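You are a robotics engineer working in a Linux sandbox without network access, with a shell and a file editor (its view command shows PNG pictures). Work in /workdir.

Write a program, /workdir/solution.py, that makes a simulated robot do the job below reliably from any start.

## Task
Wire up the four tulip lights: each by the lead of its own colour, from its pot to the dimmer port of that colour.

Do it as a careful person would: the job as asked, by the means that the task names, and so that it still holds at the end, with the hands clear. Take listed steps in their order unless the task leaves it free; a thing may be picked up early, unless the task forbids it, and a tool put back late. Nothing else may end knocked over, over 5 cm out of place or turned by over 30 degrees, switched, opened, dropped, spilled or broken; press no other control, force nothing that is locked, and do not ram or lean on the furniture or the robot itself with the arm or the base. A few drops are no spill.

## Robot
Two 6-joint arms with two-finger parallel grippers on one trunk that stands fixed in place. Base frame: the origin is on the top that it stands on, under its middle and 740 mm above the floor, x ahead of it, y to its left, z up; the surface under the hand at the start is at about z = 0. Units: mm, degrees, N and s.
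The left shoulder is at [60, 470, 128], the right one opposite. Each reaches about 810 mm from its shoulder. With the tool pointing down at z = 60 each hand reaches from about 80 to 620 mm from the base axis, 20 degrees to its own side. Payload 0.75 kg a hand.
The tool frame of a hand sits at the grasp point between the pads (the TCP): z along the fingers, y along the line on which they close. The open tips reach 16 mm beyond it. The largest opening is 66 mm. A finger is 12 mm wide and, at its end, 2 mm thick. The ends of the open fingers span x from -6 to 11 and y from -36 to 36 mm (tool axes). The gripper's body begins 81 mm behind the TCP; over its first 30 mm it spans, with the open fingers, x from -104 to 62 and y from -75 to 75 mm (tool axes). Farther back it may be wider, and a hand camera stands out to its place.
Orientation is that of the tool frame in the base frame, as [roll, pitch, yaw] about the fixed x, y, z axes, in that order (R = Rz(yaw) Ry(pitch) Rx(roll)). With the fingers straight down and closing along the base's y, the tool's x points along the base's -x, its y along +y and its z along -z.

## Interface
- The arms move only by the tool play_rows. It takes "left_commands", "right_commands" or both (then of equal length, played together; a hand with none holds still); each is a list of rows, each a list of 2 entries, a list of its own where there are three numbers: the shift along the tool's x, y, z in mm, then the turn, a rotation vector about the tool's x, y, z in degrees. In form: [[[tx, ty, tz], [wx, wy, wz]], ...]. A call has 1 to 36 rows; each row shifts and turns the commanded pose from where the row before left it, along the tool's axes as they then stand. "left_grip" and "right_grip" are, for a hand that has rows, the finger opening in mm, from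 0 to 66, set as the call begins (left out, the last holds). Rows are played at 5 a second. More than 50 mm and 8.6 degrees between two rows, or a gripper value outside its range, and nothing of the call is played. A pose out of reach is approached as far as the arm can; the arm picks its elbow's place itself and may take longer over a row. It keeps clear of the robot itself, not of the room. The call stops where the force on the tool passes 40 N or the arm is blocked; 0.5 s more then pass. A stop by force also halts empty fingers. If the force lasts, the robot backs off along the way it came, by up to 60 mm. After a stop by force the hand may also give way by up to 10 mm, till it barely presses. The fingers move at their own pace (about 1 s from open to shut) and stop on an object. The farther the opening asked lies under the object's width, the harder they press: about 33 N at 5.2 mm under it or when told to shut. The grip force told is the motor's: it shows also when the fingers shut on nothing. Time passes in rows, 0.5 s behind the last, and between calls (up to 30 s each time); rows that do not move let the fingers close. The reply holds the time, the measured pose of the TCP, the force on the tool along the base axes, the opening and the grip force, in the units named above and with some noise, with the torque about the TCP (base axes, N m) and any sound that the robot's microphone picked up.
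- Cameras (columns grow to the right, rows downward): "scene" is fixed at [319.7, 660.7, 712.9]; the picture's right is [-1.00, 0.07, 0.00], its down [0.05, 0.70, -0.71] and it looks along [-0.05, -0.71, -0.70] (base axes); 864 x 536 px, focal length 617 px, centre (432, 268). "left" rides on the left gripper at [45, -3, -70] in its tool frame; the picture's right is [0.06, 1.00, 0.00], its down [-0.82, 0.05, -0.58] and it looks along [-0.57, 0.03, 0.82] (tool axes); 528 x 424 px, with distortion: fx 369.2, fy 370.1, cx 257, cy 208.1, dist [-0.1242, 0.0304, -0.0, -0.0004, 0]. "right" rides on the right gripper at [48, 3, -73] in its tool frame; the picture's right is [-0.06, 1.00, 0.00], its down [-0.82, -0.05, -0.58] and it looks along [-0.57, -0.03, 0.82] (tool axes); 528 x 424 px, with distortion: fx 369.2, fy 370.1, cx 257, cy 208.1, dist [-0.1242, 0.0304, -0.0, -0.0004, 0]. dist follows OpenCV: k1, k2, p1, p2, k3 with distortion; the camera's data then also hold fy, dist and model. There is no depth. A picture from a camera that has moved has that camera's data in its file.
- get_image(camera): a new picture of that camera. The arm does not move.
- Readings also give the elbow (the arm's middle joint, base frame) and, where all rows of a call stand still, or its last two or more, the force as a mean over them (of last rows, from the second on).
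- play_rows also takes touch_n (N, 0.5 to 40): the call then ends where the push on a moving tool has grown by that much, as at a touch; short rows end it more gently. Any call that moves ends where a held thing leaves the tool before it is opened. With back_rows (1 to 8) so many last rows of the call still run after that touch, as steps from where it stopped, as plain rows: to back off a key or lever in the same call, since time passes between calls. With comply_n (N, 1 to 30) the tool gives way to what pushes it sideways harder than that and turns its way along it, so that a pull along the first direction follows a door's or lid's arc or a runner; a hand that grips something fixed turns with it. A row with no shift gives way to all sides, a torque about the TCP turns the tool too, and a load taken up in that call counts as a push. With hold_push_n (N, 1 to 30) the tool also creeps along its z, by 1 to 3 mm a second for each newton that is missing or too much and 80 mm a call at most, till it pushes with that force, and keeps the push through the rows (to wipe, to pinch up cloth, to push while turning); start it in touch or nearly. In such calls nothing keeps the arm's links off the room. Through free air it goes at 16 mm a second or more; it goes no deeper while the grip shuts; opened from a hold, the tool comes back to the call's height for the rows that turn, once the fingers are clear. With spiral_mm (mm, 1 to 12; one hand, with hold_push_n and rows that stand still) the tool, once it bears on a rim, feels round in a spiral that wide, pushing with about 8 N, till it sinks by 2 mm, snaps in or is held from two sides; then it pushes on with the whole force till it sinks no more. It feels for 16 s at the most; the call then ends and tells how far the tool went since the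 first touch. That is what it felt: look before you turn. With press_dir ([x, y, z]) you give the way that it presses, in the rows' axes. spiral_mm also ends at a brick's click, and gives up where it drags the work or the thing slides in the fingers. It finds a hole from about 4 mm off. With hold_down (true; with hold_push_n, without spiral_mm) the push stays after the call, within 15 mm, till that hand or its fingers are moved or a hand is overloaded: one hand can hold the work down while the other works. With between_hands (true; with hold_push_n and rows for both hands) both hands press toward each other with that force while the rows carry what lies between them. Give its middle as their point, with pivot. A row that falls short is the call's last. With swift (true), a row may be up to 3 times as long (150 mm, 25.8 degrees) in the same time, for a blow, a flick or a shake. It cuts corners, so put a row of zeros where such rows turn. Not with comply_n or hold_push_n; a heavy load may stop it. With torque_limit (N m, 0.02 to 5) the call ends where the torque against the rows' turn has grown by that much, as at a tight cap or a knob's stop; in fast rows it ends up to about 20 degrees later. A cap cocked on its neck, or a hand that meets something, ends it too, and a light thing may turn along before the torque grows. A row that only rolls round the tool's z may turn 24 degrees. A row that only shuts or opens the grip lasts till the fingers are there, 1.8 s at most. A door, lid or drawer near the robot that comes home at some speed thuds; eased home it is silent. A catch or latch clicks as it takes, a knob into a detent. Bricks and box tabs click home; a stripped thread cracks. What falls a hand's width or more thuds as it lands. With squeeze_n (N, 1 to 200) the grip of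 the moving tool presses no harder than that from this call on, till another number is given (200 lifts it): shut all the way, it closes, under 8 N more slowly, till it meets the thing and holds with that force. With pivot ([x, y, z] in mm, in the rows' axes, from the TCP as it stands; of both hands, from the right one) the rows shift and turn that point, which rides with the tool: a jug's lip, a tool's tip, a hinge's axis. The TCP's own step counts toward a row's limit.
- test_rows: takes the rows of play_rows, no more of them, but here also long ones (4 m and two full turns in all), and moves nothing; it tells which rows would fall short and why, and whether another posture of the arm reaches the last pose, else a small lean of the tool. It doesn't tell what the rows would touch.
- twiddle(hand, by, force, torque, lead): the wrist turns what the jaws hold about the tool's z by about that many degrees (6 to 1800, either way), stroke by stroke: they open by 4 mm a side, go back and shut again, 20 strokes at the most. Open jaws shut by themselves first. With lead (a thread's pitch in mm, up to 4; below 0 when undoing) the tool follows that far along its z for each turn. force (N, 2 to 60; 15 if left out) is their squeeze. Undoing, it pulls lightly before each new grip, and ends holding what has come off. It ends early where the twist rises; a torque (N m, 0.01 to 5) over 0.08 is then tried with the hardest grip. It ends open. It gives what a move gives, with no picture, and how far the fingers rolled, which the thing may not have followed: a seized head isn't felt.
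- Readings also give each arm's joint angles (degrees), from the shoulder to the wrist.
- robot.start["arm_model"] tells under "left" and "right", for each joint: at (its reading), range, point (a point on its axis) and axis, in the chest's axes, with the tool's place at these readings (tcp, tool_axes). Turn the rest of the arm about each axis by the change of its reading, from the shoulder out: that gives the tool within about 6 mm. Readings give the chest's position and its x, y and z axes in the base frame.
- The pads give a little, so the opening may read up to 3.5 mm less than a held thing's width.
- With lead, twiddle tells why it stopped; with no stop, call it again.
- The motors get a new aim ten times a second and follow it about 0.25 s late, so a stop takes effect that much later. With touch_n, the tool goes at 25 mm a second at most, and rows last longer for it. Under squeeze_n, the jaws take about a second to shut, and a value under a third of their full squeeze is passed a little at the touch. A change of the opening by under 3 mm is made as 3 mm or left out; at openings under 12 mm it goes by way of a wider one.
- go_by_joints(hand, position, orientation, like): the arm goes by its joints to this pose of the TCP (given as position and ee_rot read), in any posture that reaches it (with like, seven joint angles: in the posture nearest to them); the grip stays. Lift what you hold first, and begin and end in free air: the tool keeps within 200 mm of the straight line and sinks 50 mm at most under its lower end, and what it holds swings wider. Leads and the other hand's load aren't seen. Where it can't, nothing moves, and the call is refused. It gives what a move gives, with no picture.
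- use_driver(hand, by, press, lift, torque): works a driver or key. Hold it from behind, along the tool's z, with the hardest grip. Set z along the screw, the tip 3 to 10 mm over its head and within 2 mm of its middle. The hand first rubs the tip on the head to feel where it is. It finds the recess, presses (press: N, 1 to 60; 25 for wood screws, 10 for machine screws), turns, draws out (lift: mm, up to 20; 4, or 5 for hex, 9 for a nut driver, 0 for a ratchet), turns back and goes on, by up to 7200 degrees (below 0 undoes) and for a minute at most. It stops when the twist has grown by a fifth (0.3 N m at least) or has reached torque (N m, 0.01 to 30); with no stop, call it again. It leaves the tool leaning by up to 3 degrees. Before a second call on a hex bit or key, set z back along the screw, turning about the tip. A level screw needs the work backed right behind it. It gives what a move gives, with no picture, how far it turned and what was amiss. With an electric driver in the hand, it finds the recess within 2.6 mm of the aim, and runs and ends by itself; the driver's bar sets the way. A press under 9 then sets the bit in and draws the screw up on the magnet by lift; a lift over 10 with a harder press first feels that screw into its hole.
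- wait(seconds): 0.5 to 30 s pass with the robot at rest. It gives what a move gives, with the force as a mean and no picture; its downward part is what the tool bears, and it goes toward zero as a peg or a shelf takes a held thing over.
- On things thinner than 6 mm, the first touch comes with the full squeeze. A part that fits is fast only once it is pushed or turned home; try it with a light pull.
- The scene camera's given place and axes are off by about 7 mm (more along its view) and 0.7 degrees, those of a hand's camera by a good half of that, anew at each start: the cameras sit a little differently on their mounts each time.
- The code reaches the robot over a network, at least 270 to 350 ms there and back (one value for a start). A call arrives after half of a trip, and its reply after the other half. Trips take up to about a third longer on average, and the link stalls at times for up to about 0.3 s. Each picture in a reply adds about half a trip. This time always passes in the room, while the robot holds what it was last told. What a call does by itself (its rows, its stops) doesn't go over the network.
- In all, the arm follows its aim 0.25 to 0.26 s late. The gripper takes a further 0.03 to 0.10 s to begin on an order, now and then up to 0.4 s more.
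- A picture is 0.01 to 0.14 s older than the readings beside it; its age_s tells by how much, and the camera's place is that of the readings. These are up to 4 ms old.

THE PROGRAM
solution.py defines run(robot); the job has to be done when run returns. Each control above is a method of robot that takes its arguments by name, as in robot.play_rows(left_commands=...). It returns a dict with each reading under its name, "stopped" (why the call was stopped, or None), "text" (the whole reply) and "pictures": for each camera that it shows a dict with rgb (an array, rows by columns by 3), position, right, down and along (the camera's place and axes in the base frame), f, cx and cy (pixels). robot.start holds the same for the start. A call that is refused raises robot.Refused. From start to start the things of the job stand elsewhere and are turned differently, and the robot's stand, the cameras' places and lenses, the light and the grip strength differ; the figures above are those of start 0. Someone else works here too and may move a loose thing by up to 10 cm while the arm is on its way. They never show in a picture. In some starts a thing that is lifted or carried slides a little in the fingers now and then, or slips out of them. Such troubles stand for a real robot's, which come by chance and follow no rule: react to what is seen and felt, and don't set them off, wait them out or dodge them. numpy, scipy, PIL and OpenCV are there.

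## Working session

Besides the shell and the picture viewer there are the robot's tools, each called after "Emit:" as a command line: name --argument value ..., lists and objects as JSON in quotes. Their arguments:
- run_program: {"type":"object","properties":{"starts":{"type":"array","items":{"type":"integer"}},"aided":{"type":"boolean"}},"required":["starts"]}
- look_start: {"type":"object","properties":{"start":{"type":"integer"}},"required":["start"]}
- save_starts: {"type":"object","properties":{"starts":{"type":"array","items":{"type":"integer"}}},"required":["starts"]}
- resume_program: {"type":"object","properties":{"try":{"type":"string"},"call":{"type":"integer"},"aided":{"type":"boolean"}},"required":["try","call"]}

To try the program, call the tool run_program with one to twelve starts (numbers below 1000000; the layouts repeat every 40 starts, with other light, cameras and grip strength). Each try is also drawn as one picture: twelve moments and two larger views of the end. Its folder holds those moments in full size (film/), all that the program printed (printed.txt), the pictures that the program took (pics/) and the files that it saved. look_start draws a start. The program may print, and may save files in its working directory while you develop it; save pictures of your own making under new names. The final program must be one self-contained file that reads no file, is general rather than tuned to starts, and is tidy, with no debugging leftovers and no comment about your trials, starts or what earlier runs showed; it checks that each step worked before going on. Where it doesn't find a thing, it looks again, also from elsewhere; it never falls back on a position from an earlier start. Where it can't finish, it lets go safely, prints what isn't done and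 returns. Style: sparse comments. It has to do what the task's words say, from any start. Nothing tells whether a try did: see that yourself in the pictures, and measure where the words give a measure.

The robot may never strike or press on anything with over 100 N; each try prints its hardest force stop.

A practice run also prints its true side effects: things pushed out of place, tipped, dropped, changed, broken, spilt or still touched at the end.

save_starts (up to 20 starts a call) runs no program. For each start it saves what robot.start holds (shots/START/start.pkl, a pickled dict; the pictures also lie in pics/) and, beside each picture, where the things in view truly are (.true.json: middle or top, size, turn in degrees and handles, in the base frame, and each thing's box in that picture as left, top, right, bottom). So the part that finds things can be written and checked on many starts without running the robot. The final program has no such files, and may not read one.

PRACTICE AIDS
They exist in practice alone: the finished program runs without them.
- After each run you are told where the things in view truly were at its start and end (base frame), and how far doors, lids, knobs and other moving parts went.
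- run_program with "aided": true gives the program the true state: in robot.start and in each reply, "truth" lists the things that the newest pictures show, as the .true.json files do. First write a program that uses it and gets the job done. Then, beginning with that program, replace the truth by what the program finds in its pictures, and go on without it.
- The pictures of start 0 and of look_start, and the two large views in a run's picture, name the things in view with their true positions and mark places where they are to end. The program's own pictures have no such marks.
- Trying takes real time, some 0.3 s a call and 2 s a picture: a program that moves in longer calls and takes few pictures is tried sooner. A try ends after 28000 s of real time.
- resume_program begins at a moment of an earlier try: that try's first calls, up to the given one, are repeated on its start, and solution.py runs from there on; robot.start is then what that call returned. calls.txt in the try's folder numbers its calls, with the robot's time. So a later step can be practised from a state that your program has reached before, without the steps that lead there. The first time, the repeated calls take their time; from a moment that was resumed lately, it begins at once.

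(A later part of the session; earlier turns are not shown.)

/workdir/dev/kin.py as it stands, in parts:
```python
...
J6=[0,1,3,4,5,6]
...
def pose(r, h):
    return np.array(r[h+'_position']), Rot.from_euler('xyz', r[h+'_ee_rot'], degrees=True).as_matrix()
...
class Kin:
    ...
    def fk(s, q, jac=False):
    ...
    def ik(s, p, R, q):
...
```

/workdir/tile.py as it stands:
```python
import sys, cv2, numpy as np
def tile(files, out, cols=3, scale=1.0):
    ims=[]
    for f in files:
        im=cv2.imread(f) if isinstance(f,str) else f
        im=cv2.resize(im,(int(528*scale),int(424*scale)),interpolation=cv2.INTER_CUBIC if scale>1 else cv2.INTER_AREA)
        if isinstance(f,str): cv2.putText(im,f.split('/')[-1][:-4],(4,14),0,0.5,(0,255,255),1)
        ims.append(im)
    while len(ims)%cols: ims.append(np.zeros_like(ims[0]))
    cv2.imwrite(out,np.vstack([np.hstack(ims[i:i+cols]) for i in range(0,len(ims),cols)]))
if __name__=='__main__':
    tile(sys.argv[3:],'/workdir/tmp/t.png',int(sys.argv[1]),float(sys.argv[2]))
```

Emit:
run_program --starts '[0,3,30]'

```text
start 0: the program ran to its end; ended at 248 s after 213 calls; force stops 0; side effects: none; picture: runs/005_start0/film.png
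truly, at the start (base frame, mm): red lead middle [308.0, 292.0, 3.0]; red plug middle [422.0, 304.0, 7.0], turned -102.0 degrees; red plug middle [406.0, 234.0, 7.0], turned -102.0 degrees; white lead middle [316.0, 156.0, 3.0]; white plug middle [426.0, 187.0, 7.0], turned -92.0 degrees; white plug middle [424.0, 116.0, 7.0], turned -92.0 degrees; yellow lead middle [245.0, -19.0, 3.0]; yellow plug middle [359.0, -28.0, 7.0], turned -112.0 degrees; yellow plug middle [331.0, -94.0, 7.0], turned -112.0 degrees; blue lead middle [184.0, -159.0, 3.0]; blue plug middle [298.0, -153.0, 7.0], turned -105.0 degrees; blue plug middle [279.0, -222.0, 7.0], turned -105.0 degrees
truly, at the end (base frame, mm): red lead middle [308.0, 292.0, 3.0]; red plug middle [422.0, 304.0, 7.0], turned -102.0 degrees; red plug middle [406.0, 234.0, 7.0], turned -102.0 degrees; white lead middle [316.0, 156.0, 3.0]; white plug middle [426.0, 187.0, 7.0], turned -92.0 degrees; white plug middle [424.0, 116.0, 7.0], turned -92.0 degrees; yellow lead middle [245.0, -19.0, 3.0]; yellow plug middle [359.0, -28.0, 7.0], turned -112.0 degrees; yellow plug middle [331.0, -94.0, 7.0], turned -112.0 degrees; blue lead middle [184.0, -159.0, 3.0]; blue plug middle [298.0, -153.0, 7.0], turned -105.0 degrees; blue plug middle [279.0, -222.0, 7.0], turned -105.0 degrees
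stopped in row 4 (right hand): the arm was blocked (upper arm on something outside); the commanded pose is now the measured one

start 3: the program ran to its end; ended at 252 s after 213 calls; force stops 4, the hardest at 74 N; side effects: none; picture: runs/005_start3/film.png
truly, at the start (base frame, mm): red lead middle [293.0, 274.0, 3.0]; red plug middle [397.0, 323.0, 7.0], turned -83.0 degrees; red plug middle [406.0, 252.0, 7.0], turned -83.0 degrees; white lead middle [263.0, 86.0, 3.0]; white plug middle [366.0, 135.0, 7.0], turned -82.0 degrees; white plug middle [376.0, 64.0, 7.0], turned -82.0 degrees; yellow lead middle [214.0, 3.0, 4.0]; yellow plug middle [326.0, 18.0, 7.0], turned -99.0 degrees; yellow plug middle [317.0, -50.0, 7.0], turned -102.0 degrees; blue lead middle [288.0, -71.0, 3.0]; blue plug middle [402.0, -67.0, 7.0], turned -106.0 degrees; blue plug middle [382.0, -136.0, 7.0], turned -106.0 degrees
truly, at the end (base frame, mm): red lead middle [293.0, 274.0, 3.0]; red plug middle [397.0, 323.0, 7.0], turned -83.0 degrees; red plug middle [406.0, 252.0, 7.0], turned -83.0 degrees; white lead middle [263.0, 86.0, 3.0]; white plug middle [366.0, 135.0, 7.0], turned -82.0 degrees; white plug middle [376.0, 64.0, 7.0], turned -82.0 degrees; yellow lead middle [214.0, 3.0, 4.0]; yellow plug middle [326.0, 18.0, 7.0], turned -99.0 degrees; yellow plug middle [317.0, -50.0, 7.0], turned -102.0 degrees; blue lead middle [288.0, -71.0, 3.0]; blue plug middle [402.0, -67.0, 7.0], turned -106.0 degrees; blue plug middle [382.0, -136.0, 7.0], turned -106.0 degrees
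stopped in row 4 (right hand): the arm was blocked (upper arm on something outside); the commanded pose is now the measured one
stopped in row 5 (right hand): the arm was blocked (upper arm on something outside); the commanded pose is now the measured one
stopped in row 5 (right hand): the force on the tool passed its limit at 44 N (the readings are from after the stop); the commanded pose is now the measured one
stopped in row 4 (right hand): the force on the tool passed its limit at 74 N (the readings are from after the stop); the commanded pose is now the measured one
stopped in row 3 (right hand): the force on the tool passed its limit at 46 N (the readings are from after the stop); the commanded pose is now the measured one
stopped in row 6 (right hand): the force on the tool passed its limit at 50 N (the readings are from after the stop); the commanded pose is now the measured one

start 30: the program ran to its end; ended at 235 s after 213 calls; force stops 0; side effects: none; picture: runs/005_start30/film.png
truly, at the start (base frame, mm): red lead middle [184.0, 157.0, 3.0]; red plug middle [295.0, 186.0, 7.0], turned -94.0 degrees; red plug middle [290.0, 114.0, 7.0], turned -94.0 degrees; white lead middle [289.0, 7.0, 3.0]; white plug middle [381.0, 75.0, 7.0], turned -71.0 degrees; white plug middle [404.0, 7.0, 7.0], turned -71.0 degrees; yellow lead middle [304.0, -139.0, 3.0]; yellow plug middle [418.0, -129.0, 7.0], turned -103.0 degrees; yellow plug middle [402.0, -199.0, 7.0], turned -103.0 degrees; blue lead middle [306.0, -344.0, 3.0]; blue plug middle [408.0, -292.0, 7.0], turned -81.0 degrees; blue plug middle [419.0, -363.0, 7.0], turned -81.0 degrees
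truly, at the end (base frame, mm): red lead middle [184.0, 157.0, 3.0]; red plug middle [295.0, 186.0, 7.0], turned -94.0 degrees; red plug middle [290.0, 114.0, 7.0], turned -94.0 degrees; white lead middle [289.0, 7.0, 3.0]; white plug middle [381.0, 75.0, 7.0], turned -71.0 degrees; white plug middle [404.0, 7.0, 7.0], turned -71.0 degrees; yellow lead middle [304.0, -139.0, 3.0]; yellow plug middle [418.0, -129.0, 7.0], turned -103.0 degrees; yellow plug middle [402.0, -199.0, 7.0], turned -103.0 degrees; blue lead middle [306.0, -344.0, 3.0]; blue plug middle [408.0, -292.0, 7.0], turned -81.0 degrees; blue plug middle [419.0, -363.0, 7.0], turned -81.0 degrees
```

```bash
cd /workdir; python3 - <<'E'
import sys,pickle
sys.path.insert(0,'dev')
from kin import *
for s in (0,3,30):
    st,log=pickle.load(open(f'runs/005_start{s}/log.pkl','rb'))
    for i,e in enumerate(log):
        r=e['r'];h=e['h']
        if h=='right' and (r['stopped'] or r[h+'_elbow'][1]<-480 or i>=len(log)-1):
            print(s,i,e['cmd'][0],r[h+'_position'],r[h+'_joint angles'],r[h+'_elbow'],r['time_s'],(r['stopped'] or '')[:60])
E
```

```text
0 0 [ 250. -400.  280.] [252.4, -400.4, 279.8] [19.4, -28.3, 0.0, 106.9, 0.6, 101.3, 19.3] [-24.9, -499.8, 420.1] 3.1 
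0 74 [ 254.08 -239.71  151.89] [256.1, -237.0, 146.7] [62.2, -21.7, 0.0, 132.8, -25.3, 49.0, 54.0] [34.1, -518.9, 429.1] 154.0 stopped in row 4 (right hand): the arm was blocked (upper ar
0 125 [ 250. -400.  280.] [252.8, -394.0, 270.6] [21.5, -27.5, 0.0, 108.2, 0.0, 100.3, 21.8] [-20.0, -501.0, 421.9] 248.2 
3 0 [ 250. -400.  280.] [252.2, -398.5, 276.3] [20.0, -28.4, 0.0, 107.7, 0.5, 100.5, 20.3] [-25.2, -500.8, 419.8] 2.9 
3 64 [ 250. -100.  200.] [249.7, -360.5, 268.6] [30.3, -27.5, 0.0, 108.5, -0.3, 96.6, 32.1] [-14.0, -513.2, 422.0] 131.3 stopped in row 4 (right hand): the arm was blocked (upper ar
3 66 [ 285.05 -146.89   59.25] [263.0, -406.1, 126.5] [19.8, -35.1, 0.0, 142.2, -2.9, 58.6, 19.2] [-56.2, -512.0, 407.9] 136.6 
3 67 [322.06 -91.82  67.7 ] [299.0, -354.6, 126.9] [27.0, -23.6, 0.0, 134.5, -2.0, 54.5, 17.4] [1.9, -500.0, 426.9] 138.6 
3 69 [271.02   3.65  77.83] [257.2, -427.0, 148.6] [14.8, -47.0, 0.0, 145.9, -3.0, 56.1, 14.8] [-113.0, -516.1, 376.0] 143.3 stopped in row 5 (right hand): the arm was blocked (upper ar
3 70 [ 310.17 -127.58   81.29] [291.5, -510.5, 141.2] [-24.6, -35.1, 0.0, 141.9, 21.1, 55.5, -39.4] [-51.8, -419.1, 407.9] 145.9 stopped in row 5 (right hand): the force on the tool passed 
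3 71 [348.47  -0.36  95.5 ] [323.3, -385.0, 157.9] [16.7, -25.2, 0.0, 130.0, 2.0, 57.7, 11.2] [-10.9, -491.0, 425.2] 148.4 
3 73 [ 277.56 -164.47   75.11] [259.6, -502.8, 135.4] [-27.0, -34.5, 0.0, 141.0, 19.5, 66.9, -46.1] [-48.0, -415.0, 409.0] 152.9 stopped in row 4 (right hand): the force on the tool passed 
3 74 [ 254.08 -239.71  151.89] [255.0, -497.5, 141.3] [-29.7, -34.3, 0.0, 140.2, 22.6, 71.1, -51.5] [-43.8, -411.2, 408.8] 154.7 stopped in row 3 (right hand): the force on the tool passed 
3 76 [248.93  21.71 117.45] [264.4, -239.1, 125.5] [53.5, -14.0, 0.0, 126.6, -9.4, 54.7, 59.1] [51.0, -482.0, 434.0] 160.0 
3 84 [232.7  -26.5  138.91] [250.0, -284.2, 148.5] [44.2, -20.9, 0.0, 127.1, 0.3, 65.4, 45.4] [23.1, -506.1, 430.2] 181.3 
3 125 [ 250. -400.  280.] [298.2, -507.9, 110.4] [-17.2, -17.5, 0.0, 132.1, 10.9, 65.9, -19.1] [27.8, -460.0, 431.9] 251.6 stopped in row 6 (right hand): the force on the tool passed 
30 0 [ 250. -400.  280.] [254.9, -399.4, 278.7] [19.7, -27.8, 0.0, 106.8, 0.2, 101.0, 19.8] [-22.0, -498.7, 420.9] 1.7 
30 74 [ 254.08 -239.71  151.89] [254.6, -235.1, 152.4] [62.8, -21.9, 0.0, 131.8, -25.2, 50.3, 53.3] [34.0, -521.0, 428.9] 145.3 
30 125 [ 250. -400.  280.] [252.5, -395.9, 276.3] [21.3, -27.7, 0.0, 107.2, -0.3, 101.1, 21.2] [-21.0, -502.1, 421.0] 234.8 
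```

View /workdir/runs/005_start3/film.png

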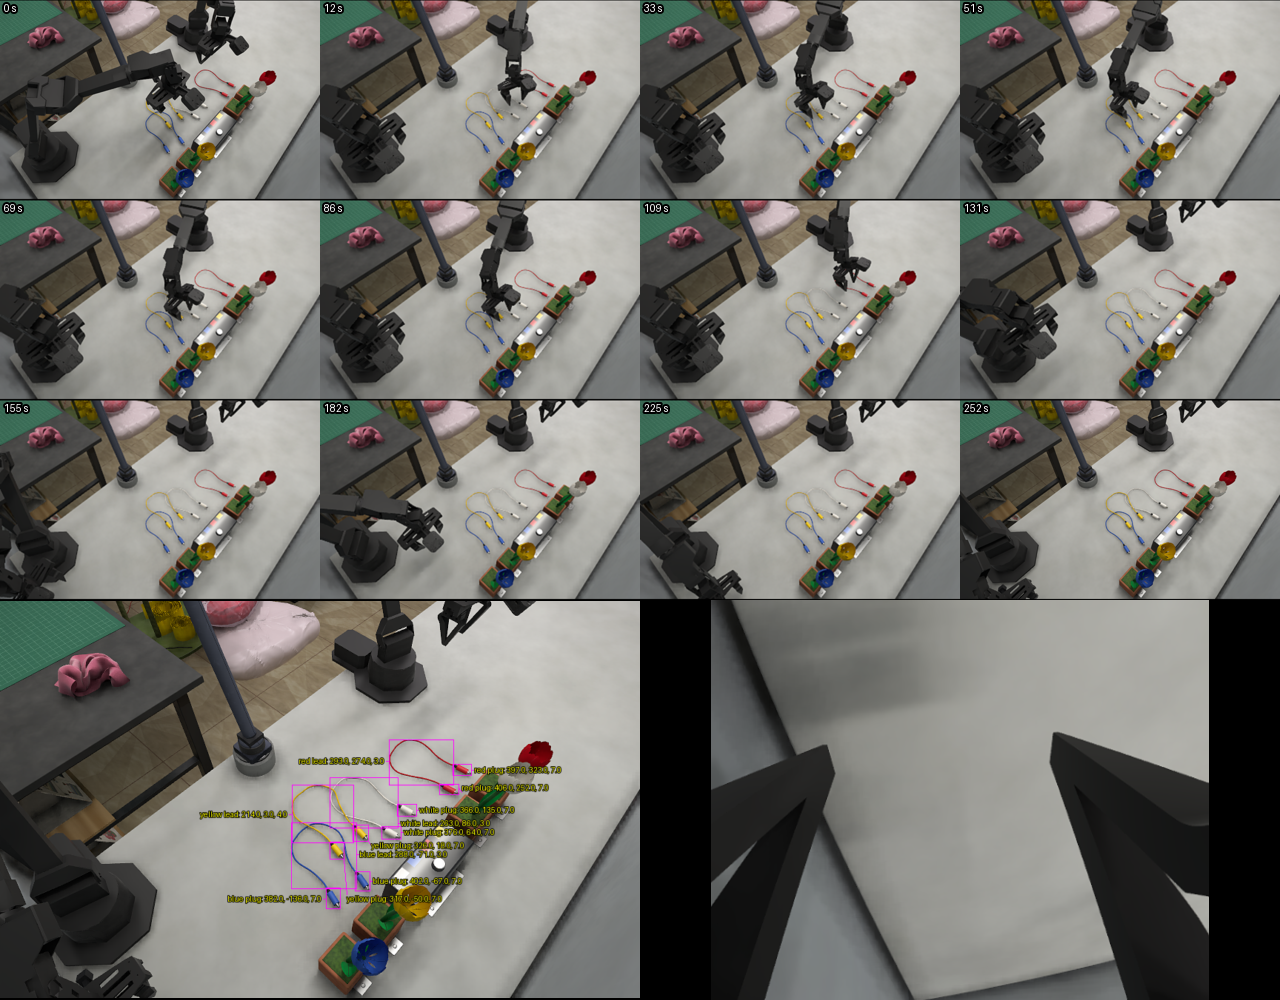

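```bash
cd /workdir; cat > dev/id1.py <<'E'
import sys,pickle
sys.path.insert(0,'dev')
from kin import *
for s,h in ((0,'left'),(3,'left'),(30,'left'),(30,'right')):
    st,log=pickle.load(open(f'runs/005_start{s}/log.pkl','rb'))
    K=Kin(st,h)
    E=[];T=[];D=[];Q=[];F=[];qp=None
    for i,e in enumerate(log):
        if e['h']!=h: continue
        r=e['r']
        q0=np.array(r[h+'_joint angles'])[J6]
        q=K.ik(*pose(r,h),q0); qc=K.ik(*e['cmd'],q0)
        p,R,J,_=K.fk(q,True)
        F.append(q-q0)
        tau=J[:3].T@np.array(r[h+'_ft_force'])*180/np.pi/1000+J[3:].T@np.array(r[h+'_torque'])
        E.append(qc-q);T.append(tau);D.append(qc-(qp if qp is not None else qc));qp=q;Q.append(q)
    E,T,D,Q,F=map(np.array,(E,T,D,Q,F))
    print(s,h,'ik-vs-read',F.mean(0),F.std(0))
    for j in range(6):
        a=np.polyfit(E[:,j],T[:,j],1)
        pos=D[:,j]>2;neg=D[:,j]<-2
        print(' j',j,'k Nm/deg',a,'res',np.std(T[:,j]-np.polyval(a,E[:,j])).round(2),'lag+',E[pos,j].mean().round(2),E[pos,j].std().round(2),'lag-',E[neg,j].mean().round(2),E[neg,j].std().round(2))
    if s==0:
        for i in range(len(E)): print(Q[i].round(0),D[i].round(1),E[i],T[i])
E
python3 dev/id1.py
```

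```text
0 left ik-vs-read [ 0.01  0.01 -0.   -0.01 -0.   -0.  ] [0.03 0.04 0.05 0.05 0.06 0.06]
 j 0 k Nm/deg [-2.03 -0.37] res 0.93 lag+ 0.04 0.14 lag- -0.29 0.23
 j 1 k Nm/deg [-0.3   0.03] res 1.18 lag+ 0.57 0.16 lag- -1.18 0.59
 j 2 k Nm/deg [-4.45  0.82] res 2.34 lag+ 0.61 0.34 lag- -0.53 0.35
 j 3 k Nm/deg [-0.03 -0.01] res 0.41 lag+ 0.47 0.33 lag- -0.01 0.23
 j 4 k Nm/deg [-0.28  0.06] res 1.98 lag+ 0.18 0.34 lag- -0.46 0.33
 j 5 k Nm/deg [-0.02 -0.  ] res 0.06 lag+ -0.04 0.28 lag- -0.46 0.42
[ 20. -28. 107.   0. 101.  20.] [0. 0. 0. 0. 0. 0.] [-0.02 -0.54  0.39 -0.29  0.25 -0.07] [ 0.08 -0.27 -3.27  0.02 -2.    0.04]
[67.  8. 86. -9. 83. 68.] [ 47.   36.3 -21.2  -9.6 -18.8  47.8] [ 0.13  0.72 -0.35 -0.13 -0.61  0.21] [-0.55  1.81  5.36  0.32  3.1  -0.  ]
[ 60.  16. 105. -25.  40.  54.] [ -7.5   9.4  19.5 -16.2 -44.  -13.3] [-0.15  0.69  0.65 -0.19 -0.7   0.17] [ 0.54 -2.32 -2.43 -0.12 -0.65  0.05]
[ 68.  -1. 120. -32.  57.  89.] [  7.8 -18.7  15.2  -6.9  17.8  33.8] [-0.08 -1.05  0.14  0.35  0.64 -0.46] [ 0.83  0.36 -3.83 -0.49 -2.82  0.03]
[ 67.  24.  92. -28.  53.  72.] [ -0.6  26.2 -29.3   5.   -4.  -17.8] [-0.37  0.77 -1.04  0.85 -0.14 -0.93] [-0.77  0.95  4.55  0.47  2.79 -0.03]
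[ 80.  25.  77. -36.  74.  89.] [ 12.9   1.6 -13.8  -7.7  20.3  17.6] [ 0.12  0.14  0.2  -0.07 -0.41  0.45] [-2.24  1.18  4.54  0.72  2.97  0.01]
[ 56.  -7. 135. -44.  32.  74.] [-24.9 -32.8  58.3  -8.  -42.7 -15.9] [-0.78 -0.81  0.74 -0.03 -1.01 -0.88] [ 1.02  0.25 -3.42 -0.24 -1.69  0.11]
[ 80.   7. 108. -38.  61.  92.] [ 23.9  14.1 -27.6   6.   28.8  18.1] [-0.17  0.37 -0.31  0.37 -0.05 -0.14] [-1.69  0.41  4.09  0.57  2.28 -0.04]
[ 77.  40.  58. -34.  78.  87.] [ -3.1  33.6 -50.3   5.   16.8  -5.9] [-0.25  0.64 -0.89  0.56  0.13 -0.42] [-2.23  1.39  5.13  0.5   4.17  0.03]
[ 75.   4. 108. -34.  62.  83.] [ -2.2 -38.   49.8   0.4 -16.1  -4.3] [-0.46 -1.47  0.35  0.59 -0.01 -0.93] [ 1.2  -0.04 -4.03 -0.7  -2.36 -0.03]
[ 72.  33.  73. -33.  65.  79.] [ -4.1  30.3 -35.5   1.    2.9  -3.8] [-0.11  0.48 -0.32  0.25 -0.08  0.15] [-1.38  1.41  5.18  0.74  3.45 -0.01]
[ 81.  30.  69. -28.  83.  91.] [ 9.  -5.4 -4.1  5.9 18.8 12.1] [-0.12 -1.97 -0.12  0.81 -0.09  0.03] [-0.1   3.63  2.28  0.6  -0.18 -0.04]
[ 80.  25.  80. -25.  76.  91.] [-0.6 -7.3 12.5  3.1 -8.1 -0. ] [-0.18 -2.03  1.13  0.45 -0.84  0.09] [ 1.65 -0.01 -4.91 -0.53 -3.69 -0.08]
[ 72.  27.  80. -27.  64.  74.] [ -8.9   2.9  -0.3  -2.1 -13.6 -17. ] [-0.12  0.26  0.27 -0.09 -1.07  0.08] [-1.3   1.37  5.14  0.7   3.6   0.06]
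[ 69.  -5. 125. -39.  56.  93.] [ -2.8 -34.   46.2 -12.   -7.6  18.5] [-0.3  -1.13  0.99 -0.19 -0.35  0.24] [ 1.74 -0.09 -4.   -0.41 -2.63  0.01]
[ 55.   3. 117. -25.  48.  68.] [-14.3   9.5  -8.9  14.7  -8.4 -26. ] [-0.51  0.7  -0.67  0.66 -0.11 -1.07] [-0.31  0.99  4.39  0.54  2.48 -0.02]
[ 73. -10. 121. -26.  62.  78.] [ 17.4 -13.9   4.1  -0.5  14.1  10. ] [-0.06 -0.63  0.04  0.38  0.25 -0.46] [ 0.69 -0.42 -4.31 -0.57 -2.72  0.02]
[ 73.   1. 119. -31.  54.  86.] [ 0.5 11.7 -2.6 -4.4 -8.   7.1] [-0.17  0.61 -0.58  0.23 -0.25 -0.41] [-0.95  0.81  4.09  0.67  2.41  0.06]
[ 73.  40.  64. -27.  73.  86.] [ -0.2  38.8 -55.6   3.7  19.4   0.7] [ 0.02  0.49 -0.68  0.25  0.45  0.  ] [-1.83  2.18  5.71  0.52  3.92  0.01]
[ 58.  -1. 121. -24.  48.  63.] [-15.8 -42.2  58.5   4.  -25.9 -23.9] [-0.34 -1.31  0.86  0.59 -0.3  -0.71] [ 0.83 -0.03 -3.88 -0.42 -2.14 -0.06]
[ 68. -11. 139. -41.  44.  90.] [ 10.4 -10.2  17.7 -17.1  -3.4  26.2] [ 0.11 -0.49  0.49  0.22  0.04 -0.25] [ 0.64 -0.26 -3.8  -0.64 -1.69  0.05]
[ 74.   1. 119. -32.  54.  89.] [  6.7  12.9 -19.8   9.7  10.6  -0.8] [ 0.18  0.74 -0.64  0.52  0.48 -0.35] [-1.07  0.56  3.95  0.39  1.95 -0.07]
[ 62.  11. 105. -27.  51.  68.] [-12.8  10.8 -14.4   5.6  -3.9 -21.4] [-0.35  0.62 -0.4   0.36 -0.55 -0.46] [-1.14  0.96  4.54  0.35  2.76 -0.03]
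[ 79.  33.  74. -30.  69.  86.] [ 17.6  21.9 -31.5  -3.1  18.   18.5] [ 0.22  0.44 -0.37  0.23  0.31  0.24] [-2.3   1.8   5.44  0.5   3.48 -0.01]
[ 69.  34.  74. -32.  63.  82.] [-10.3   2.    0.1  -1.3  -5.4  -4.9] [-0.15  0.36  0.6   0.01 -0.3  -0.29] [-0.61 -1.62 -0.27 -0.16  0.74  0.07]
[ 70.  35.  74. -32.  63.  82.] [ 1.4  0.4  0.6  0.  -0.3 -0.3] [ 0.24  0.16  0.51  0.01 -0.32  0.  ] [-1.13 -0.36  1.95  0.02  1.83 -0.02]
[ 68.  35.  74. -32.  64.  81.] [-2.8  0.2  0.5  0.  -0.3  0. ] [-0.29  0.01  0.66  0.02 -0.39  0.05] [ 0.74 -1.14 -1.06 -0.12 -0.19 -0.02]
[ 69.  35.  74. -32.  64.  82.] [ 1.2  0.   0.7  0.  -0.4  0.1] [-0.04  0.01  0.6   0.08 -0.61 -0.14] [-1.52  0.95  3.34  0.31  2.14  0.01]
[ 69.  36.  74. -32.  63.  82.] [-0.   1.5  0.6  0.1 -0.6 -0.1] [-0.1   0.48  0.4   0.29 -0.22 -0.34] [-0.11 -2.1  -1.7  -0.54 -0.18 -0.01]
[ 69.  35.  74. -32.  63.  82.] [-0.1 -2.5  0.4  0.3 -0.2 -0.3] [-0.1  -2.04  0.36  0.24 -0.32 -0.36] [ 0.89  1.77 -1.15  0.08 -1.95  0.  ]
[ 69.  35.  74. -32.  63.  82.] [-0.1 -0.5  0.4  0.2 -0.3 -0.4] [-0.08 -0.45  0.21  0.24 -0.16 -0.55] [ 0.93 -2.04 -3.98 -0.51 -2.1   0.05]
[ 69.  35.  75. -32.  63.  82.] [-0.1 -0.5  1.7  0.2 -0.2 -0.6] [-0.09 -0.49  0.8   0.19 -0.26 -0.19] [ 0.93 -1.43 -3.33 -0.6  -2.16 -0.05]
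[ 69.  35.  74. -32.  63.  82.] [-0.1 -0.5 -2.2  0.2 -0.3 -0.2] [-0.1  -0.42 -0.77  0.36 -0.16 -0.62] [-1.16  1.92  3.76  0.58  2.43  0.04]
[ 69.  35.  74. -32.  63.  82.] [-0.1 -0.4  0.7  0.4 -0.2 -0.6] [-0.12 -0.39  0.66  0.37 -0.13 -0.32] [ 1.13 -1.85 -3.43 -0.39 -2.17 -0.02]
[ 69.  35.  74. -28.  64.  82.] [-0.1 -0.4  0.7  4.4 -0.1 -0.3] [-0.11 -0.44  0.59  0.51 -0.34 -0.17] [ 1.15 -1.91 -3.67 -0.51 -1.94 -0.02]
[ 69.  35.  74. -35.  64.  82.] [-0.1 -0.4  0.6 -7.5 -0.3 -0.2] [-0.1  -0.41  0.56 -0.34 -0.45  0.  ] [ 0.41 -0.3  -0.9   0.09 -0.5   0.14]
[ 69.  35.  74. -32.  64.  82.] [-0.1 -0.4  0.6  3.7 -0.5  0. ] [-0.12 -0.46  0.55  0.49 -0.47 -0.28] [-0.18 -0.1  -0.1  -0.19  0.11 -0.02]
[ 69.  35.  74. -32.  68.  82.] [-0.1 -0.5  0.5  0.5  3.5 -0.3] [-0.13 -0.45  0.55  0.43 -0.34 -0.24] [-0.29  0.65  1.14  0.15  0.45  0.  ]
[ 69.  35.  74. -32.  60.  82.] [-0.1 -0.4  0.6  0.4 -8.3 -0.2] [-0.1  -0.41  0.41  0.17 -0.84 -0.24] [-0.47 -0.01  0.23 -0.07  0.46  0.03]
[ 69.  35.  74. -32.  63.  82.] [-0.1 -0.4  0.4  0.2  3.2 -0.2] [-0.09 -0.44  0.42  0.1   0.13 -0.05] [ 0.25 -0.19 -0.95 -0.12 -0.88  0.02]
[ 69.  35.  74. -32.  63.  85.] [-0.1 -0.4  0.4  0.1  0.1  4. ] [-0.13 -0.44  0.4   0.23 -0.32  0.13] [-0.92  0.95  1.97  0.21  1.08 -0.04]
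[ 69.  35.  74. -32.  64.  78.] [-0.1 -0.4  0.4  0.2 -0.3 -7.9] [-0.13 -0.44  0.41  0.2  -0.42 -0.23] [-0.73  0.93  2.27  0.16  1.25 -0.06]
[ 69.  35.  74. -32.  64.  81.] [-0.1 -0.4  0.4  0.2 -0.4  3.8] [-0.12 -0.49  0.58  0.16 -0.46  0.12] [-0.14 -0.    0.38  0.15  0.25  0.02]
[ 57.   6. 121. -38.  43.  84.] [-12.9 -30.5  48.2  -6.5 -21.3   1. ] [-0.55 -1.29  0.72  0.25 -0.49 -1.16] [ 1.49  0.06 -4.06 -0.23 -2.24  0.13]
[ 58.   6. 122. -38.  42.  83.] [ 0.9 -1.3  0.7  0.3 -0.5 -1.2] [-0.08 -0.9   0.22  0.12 -0.04 -0.44] [ 1.01  0.45 -3.72 -0.55 -2.34 -0.06]
[ 55.   6. 122. -38.  42.  83.] [-3.1 -0.9  0.2  0.1 -0.  -0.4] [-0.28 -0.92  0.11  0.18  0.21 -0.45] [ 1.25  0.58 -3.19 -0.28 -1.92  0.02]
[ 56.   6. 122. -38.  42.  83.] [ 1.2 -0.9  0.1  0.2  0.2 -0.5] [-0.   -0.89  0.08  0.35  0.17 -0.68] [ 0.18  0.73 -1.87 -0.13 -1.49  0.12]
[ 56.   6. 122. -38.  42.  83.] [-0.   0.6  0.1  0.3  0.2 -0.7] [ 0.01  0.41  0.11  0.06  0.02 -0.27] [-1.21  0.17  2.88  0.18  1.49 -0.04]
[ 56.   4. 122. -38.  42.  83.] [ 0.  -2.6  0.1  0.1  0.  -0.3] [-0.05 -1.11  0.08 -0.08 -0.02 -0.39] [ 0.7   1.07 -1.71 -0.06 -1.29  0.04]
[ 56.   4. 122. -38.  42.  83.] [-0.   0.4  0.1 -0.1 -0.  -0.4] [-0.15  0.42  0.1   0.18 -0.04 -0.57] [ 0.02 -0.68 -0.19 -0.17  0.14 -0.08]
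[ 56.   4. 123. -38.  42.  83.] [-0.2  0.4  1.6  0.2 -0.  -0.6] [-0.11  0.45  0.44 -0.1   0.03 -0.37] [ 0.45 -0.95 -2.14 -0.44 -0.84 -0.08]
[ 56.   4. 121. -38.  42.  83.] [-0.1  0.5 -2.6 -0.1  0.  -0.4] [-0.16  0.38 -0.24 -0.11 -0.08 -0.4 ] [-1.16  0.73  4.32  0.66  2.13  0.05]
[ 56.   4. 121. -38.  43.  83.] [-0.2  0.4  1.3 -0.1 -0.1 -0.4] [-0.1   0.41  0.63 -0.06 -0.21 -0.47] [ 0.1  -1.79 -2.41 -0.36 -0.53  0.07]
[ 56.   4. 122. -35.  42.  83.] [-0.1  0.4  0.6  3.9 -0.2 -0.5] [-0.15  0.42  0.29  0.57 -0.08 -0.6 ] [ 0.36 -1.16 -2.51 -0.54 -0.99 -0.11]
[ 56.   4. 122. -42.  42.  83.] [-0.2  0.4  0.3 -7.4 -0.1 -0.6] [-0.13  0.36  0.32 -0.34 -0.08 -0.5 ] [-0.21 -0.76 -0.41  0.03 -0.09  0.11]
[ 56.   4. 122. -39.  42.  83.] [-0.1  0.4  0.3  3.7 -0.1 -0.5] [-0.11  0.35  0.29  0.69 -0.11 -0.59] [ 0.06 -0.87 -0.59 -0.19 -0.07 -0.05]
[ 56.   4. 122. -38.  46.  83.] [-0.1  0.3  0.3  0.7  3.9 -0.6] [-0.08  0.39  0.2   0.3   0.44 -0.73] [-0.09 -1.63 -1.59 -0.39 -0.38 -0.  ]
[ 56.   4. 122. -38.  39.  83.] [-0.1  0.4  0.2  0.3 -7.6 -0.7] [-0.13  0.41  0.12  0.09 -0.36 -0.36] [-0.25 -0.96 -1.05 -0.18  0.1   0.06]
[ 56.   4. 122. -38.  42.  83.] [-0.1  0.4  0.1  0.1  3.6 -0.4] [-0.22  0.32  0.11  0.38  0.05 -0.72] [-0.53 -0.07 -0.07 -0.31 -0.1  -0.11]
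[ 57.   4. 122. -38.  42.  87.] [-0.2  0.3  0.1  0.4  0.1  3.3] [-0.24  0.31  0.13  0.26 -0.08 -0.27] [ 0.65 -0.86 -1.57 -0.27 -0.45 -0.07]
[ 56.   4. 122. -38.  42.  79.] [-0.2  0.3  0.1  0.3 -0.1 -8.3] [-0.2   0.32  0.08  0.26  0.21 -0.84] [ 0.38 -0.95 -1.44 -0.08 -0.22  0.11]
[ 56.   4. 122. -38.  42.  82.] [-0.2  0.3  0.1  0.3  0.2  3.2] [-0.17  0.3   0.09  0.24  0.15  0.01] [-0.13 -0.12  1.2   0.09  0.44 -0.1 ]
[ 20. -29. 108.   1. 101.  20.] [-36.2 -33.  -14.8  38.4  59.4 -62.3] [ 0.23 -0.03 -1.25 -0.59  0.85 -0.08] [ 0.19  1.45  1.83  0.06 -0.48  0.01]
3 left ik-vs-read [-0.01 -0.01  0.    0.   -0.01 -0.01] [0.03 0.04 0.05 0.05 0.06 0.07]
 j 0 k Nm/deg [-0.23 -0.13] res 0.91 lag+ 0.28 0.44 lag- -0.26 0.26
 j 1 k Nm/deg [-0.5   0.11] res 1.03 lag+ 0.68 0.3 lag- -1.24 0.53
 j 2 k Nm/deg [-3.76  0.21] res 2.03 lag+ 0.55 0.32 lag- -0.58 0.52
 j 3 k Nm/deg [0.04 0.04] res 0.35 lag+ 0.36 0.31 lag- -0.2 0.25
 j 4 k Nm/deg [0.67 0.31] res 1.74 lag+ 0.3 0.23 lag- -0.37 0.3
 j 5 k Nm/deg [0.02 0.01] res 0.05 lag+ 0.2 0.44 lag- -0.34 0.39
30 left ik-vs-read [-0.01 -0.02  0.02  0.01 -0.01 -0.01] [0.03 0.04 0.05 0.05 0.06 0.06]
 j 0 k Nm/deg [-0.44 -0.11] res 0.98 lag+ 0.29 0.22 lag- -0.09 0.43
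 j 1 k Nm/deg [-0.16  0.28] res 1.16 lag+ 1.1 0.37 lag- -0.66 0.59
 j 2 k Nm/deg [-3.31 -0.3 ] res 2.18 lag+ 0.49 0.47 lag- -1.09 0.55
 j 3 k Nm/deg [0.08 0.05] res 0.37 lag+ 0.19 0.4 lag- -0.38 0.43
 j 4 k Nm/deg [0.19 0.15] res 1.93 lag+ 0.54 0.32 lag- -0.13 0.3
 j 5 k Nm/deg [-0.01  0.01] res 0.06 lag+ 0.22 0.31 lag- -0.08 0.6
30 right ik-vs-read [ 0.   -0.01  0.01  0.    0.    0.  ] [0.03 0.04 0.06 0.05 0.06 0.06]
 j 0 k Nm/deg [-1.19 -0.11] res 0.9 lag+ 0.12 0.16 lag- -0.36 0.32
 j 1 k Nm/deg [-0.42 -0.06] res 1.12 lag+ 0.31 0.32 lag- -1.78 0.57
 j 2 k Nm/deg [-4.7   0.68] res 2.04 lag+ 0.65 0.36 lag- -0.43 0.38
 j 3 k Nm/deg [-0.25  0.09] res 0.36 lag+ 0.75 0.28 lag- 0.3 0.27
 j 4 k Nm/deg [1.22 0.23] res 1.89 lag+ 0.06 0.31 lag- -0.6 0.37
 j 5 k Nm/deg [-0.04 -0.01] res 0.05 lag+ 0.1 0.3 lag- -0.58 0.33
```

```bash
cd /workdir; python3 - <<'E'
import pickle,cv2,numpy as np
from tile import tile
ims=[]
for s,idx in ((3,(4,6,9,17)),(30,(70,73,75,83))):
    st,log=pickle.load(open(f'runs/005_start{s}/log.pkl','rb'))
    for i in idx:
        e=log[i]; ims.append(e['pics'][e['h']]['rgb'][:,:,::-1].copy())
tile(ims,'tmp/t.png',4,0.9)
st,log=pickle.load(open(f'runs/005_start30/log.pkl','rb'))
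a=cv2.imread('runs/004_start0/pics/011_left.png')[150:270,130:370]
b=cv2.imread('runs/004_start0/pics/038_left.png')[0:240,140:380]
c=cv2.imread('runs/004_start0/pics/041_left.png')[20:140,280:520]
cv2.imwrite('tmp/u.png',cv2.resize(np.hstack([np.vstack([a,c]),b]),None,fx=3,fy=3,interpolation=cv2.INTER_CUBIC))
E
```

```text
(no output)
```

View /workdir/tmp/t.png

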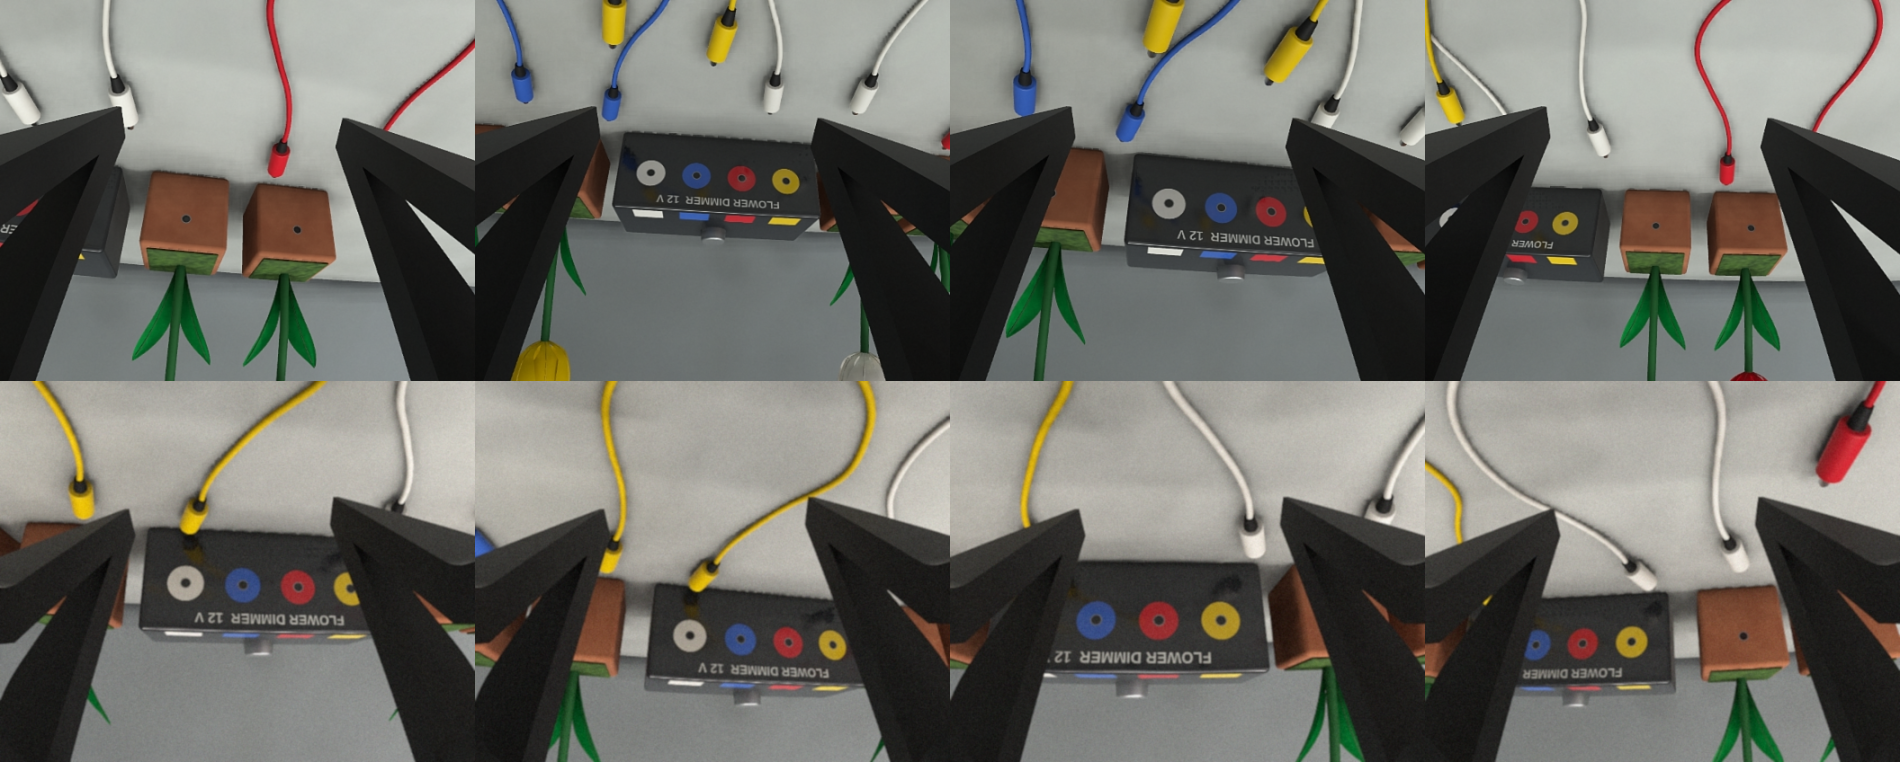

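View /workdir/tmp/u.png

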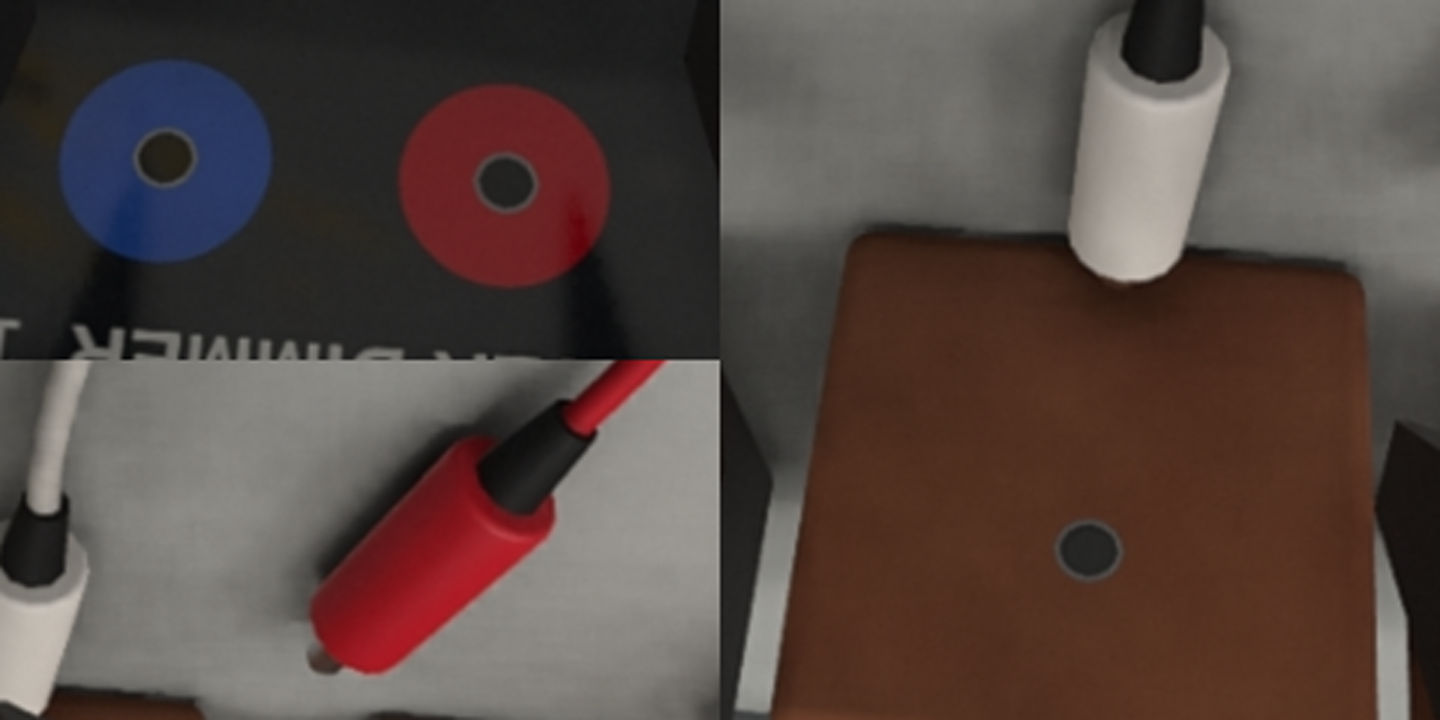

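```bash
cd /workdir; cat > dev/vis0.py <<'E'
import numpy as np, cv2
from scipy import ndimage as ndi
def balance(rgb):
    f = rgb.astype(np.float32)
    s = cv2.GaussianBlur(f, (0, 0), 2)[::4, ::4].reshape(-1, 3)
    hi = s.max(1); pale = (hi - s.min(1) < 0.25*hi)
    pale &= hi > np.percentile(hi[pale], 75)
    return f/np.median(s[pale], axis=0)
def masks(n):
    hsv = cv2.cvtColor(cv2.GaussianBlur(n, (0, 0), 0.7), cv2.COLOR_RGB2HSV)
    H, S, V = hsv[..., 0], hsv[..., 1], hsv[..., 2]
    C = S*V
    return dict(red=((H > 335) | (H < 5)) & (S > .42) & (C > .13),
        yellow=(H > 36) & (H < 66) & (S > .42) & (C > .15),
        blue=(H > 205) & (H < 245) & (S > .38) & (C > .12),
        white=(S < .22) & (V > .48),
        clay=(H > 8) & (H < 32) & (S > .36) & (C > .09))
def undist(pic, uv):
    K = np.array([[pic['f'], 0, pic['cx']], [0, pic.get('fy', pic['f']), pic['cy']], [0, 0, 1.]])
    return cv2.undistortPointsIter(np.array(uv, float).reshape(-1, 1, 2), K, np.array(pic.get('dist', np.zeros(5)), float), None, None, (3, 20, 1e-6)).reshape(-1, 2)
def holes(pic):
    n = balance(pic['rgb']); out = []
    for name, m in masks(n).items():
        cs, hier = cv2.findContours(m.astype(np.uint8), cv2.RETR_CCOMP, cv2.CHAIN_APPROX_NONE)
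        for c, hh in zip(cs, hier[0] if cs else []):
            if hh[3] < 0 or len(c) < 10: continue
            (u, v), (a, b), ang = cv2.fitEllipse(c)
            A = cv2.contourArea(c)
            if max(a, b) > 40 or min(a, b) < 0.4*max(a, b) or abs(A/(a*b*np.pi/4)-1) > .2: continue
            P = cv2.contourArea(cs[hh[3]])
            if name != 'clay':
                (U, W), (a2, b2), _ = cv2.fitEllipse(cs[hh[3]])
                if not 5 < P/A < 30 or np.hypot(U-u, W-v) > .1*b2 or abs(P/(a2*b2*np.pi/4)-1) > .05: continue
            elif P/A < 15: continue
            r = max(a, b)/2
            k = int(r*1.8+3); u0, v0 = int(round(u)), int(round(v))
            if u0 < k or v0 < k or u0+k >= n.shape[1] or v0+k >= n.shape[0]: continue
            w = n[v0-k:v0+k+1, u0-k:u0+k+1]
            yy, xx = np.mgrid[v0-k:v0+k+1, u0-k:u0+k+1]
            t = np.radians(ang)
            d = np.hypot(((xx-u)*np.cos(t)+(yy-v)*np.sin(t))/(a/2+1), (-(xx-u)*np.sin(t)+(yy-v)*np.cos(t))/(b/2+1))
            g = {'red': w[..., 0]-w[..., 1], 'clay': w[..., 0]-w[..., 2], 'yellow': w[..., 0]-w[..., 2], 'blue': w[..., 2]-w[..., 0], 'white': w.mean(2)}[name]
            bg = np.median(g[(d > 1.15) & (d < 1.6)]); lo = np.median(g[d < .5])
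            wt = np.clip(((bg-g)/(bg-lo)-.15)/.7, 0, 1)*(d < 1.25)
            if n[v0, u0].mean() > .6: continue
            out.append((name, (wt*xx).sum()/wt.sum(), (wt*yy).sum()/wt.sum(), np.sqrt(wt.sum()/np.pi), np.sqrt(P/np.pi)))
    return out
E
cat > dev/det1.py <<'E'
import sys,pickle
sys.path.insert(0,'dev');sys.path.insert(0,'.')
from kin import *; from vis0 import *; from tile import tile
for s in (0,3,30):
    st,log=pickle.load(open(f'runs/005_start{s}/log.pkl','rb'))
    obs=[];ims=[]
    for i,e in enumerate(log):
        h=e['h']
        if h not in e.get('pics',{}): continue
        pic=e['pics'][h]; H=holes(pic)
        obs.append(dict(i=i,h=h,r=e['r'],cmd=e['cmd'],cam={k:v for k,v in pic.items() if k!='rgb'},H=H))
        im=pic['rgb'][:,:,::-1].copy()
        for n,u,v,r,R in H:
            cv2.circle(im,(int(u),int(v)),int(r+4),(0,255,0),2); cv2.putText(im,n[0],(int(u),int(v)-10),0,.9,(255,0,255),2)
        ims.append(im)
    print(s,[len(o['H']) for o in obs])
    pickle.dump((st,obs),open(f'tmp/obs{s}.pkl','wb'))
    if s==30: tile(ims[:12]+ims[44:56],'tmp/t.png',6,0.55)
E
python3 dev/det1.py
```

```text
0 [3, 4, 2, 3, 3, 2, 4, 3, 3, 2, 4, 4, 3, 2, 1, 3, 4, 3, 2, 3, 4, 3, 4, 3, 3, 3, 3, 3, 3, 3, 3, 3, 3, 3, 3, 3, 3, 2, 3, 3, 3, 3, 1, 4, 3, 3, 3, 2, 4, 2, 3, 4, 3, 3, 3, 4, 2, 4, 4, 4, 4, 4, 4, 5, 3, 5, 3, 4, 3, 3, 3, 3, 3, 3, 3, 3, 3, 3, 3, 3, 4, 3, 3, 3, 3, 2]
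3 [4, 4, 2, 4, 4, 2, 4, 3, 4, 3, 5, 5, 3, 2, 2, 4, 4, 4, 3, 2, 4, 3, 5, 4, 3, 4, 4, 4, 4, 4, 4, 3, 4, 4, 3, 4, 4, 3, 4, 4, 3, 4, 2, 0, 0, 0, 0, 0, 0, 0, 0, 0, 0, 0, 0, 2, 0, 1, 1, 1, 2, 1, 1, 1, 0, 1, 1, 1, 1, 1, 1, 1, 1, 1, 1, 1, 1, 1, 1, 1, 1, 1, 1, 1, 1, 0]
30 [2, 3, 1, 3, 4, 2, 3, 3, 3, 3, 3, 4, 3, 1, 1, 2, 2, 4, 2, 1, 2, 1, 5, 2, 3, 2, 2, 2, 2, 2, 3, 2, 2, 3, 2, 2, 3, 3, 2, 3, 2, 2, 1, 3, 3, 3, 3, 5, 3, 3, 1, 4, 4, 4, 3, 2, 4, 2, 3, 4, 3, 3, 4, 4, 4, 4, 3, 2, 2, 2, 3, 3, 3, 2, 2, 3, 3, 1, 3, 2, 2, 3, 2, 2, 3, 2]
```

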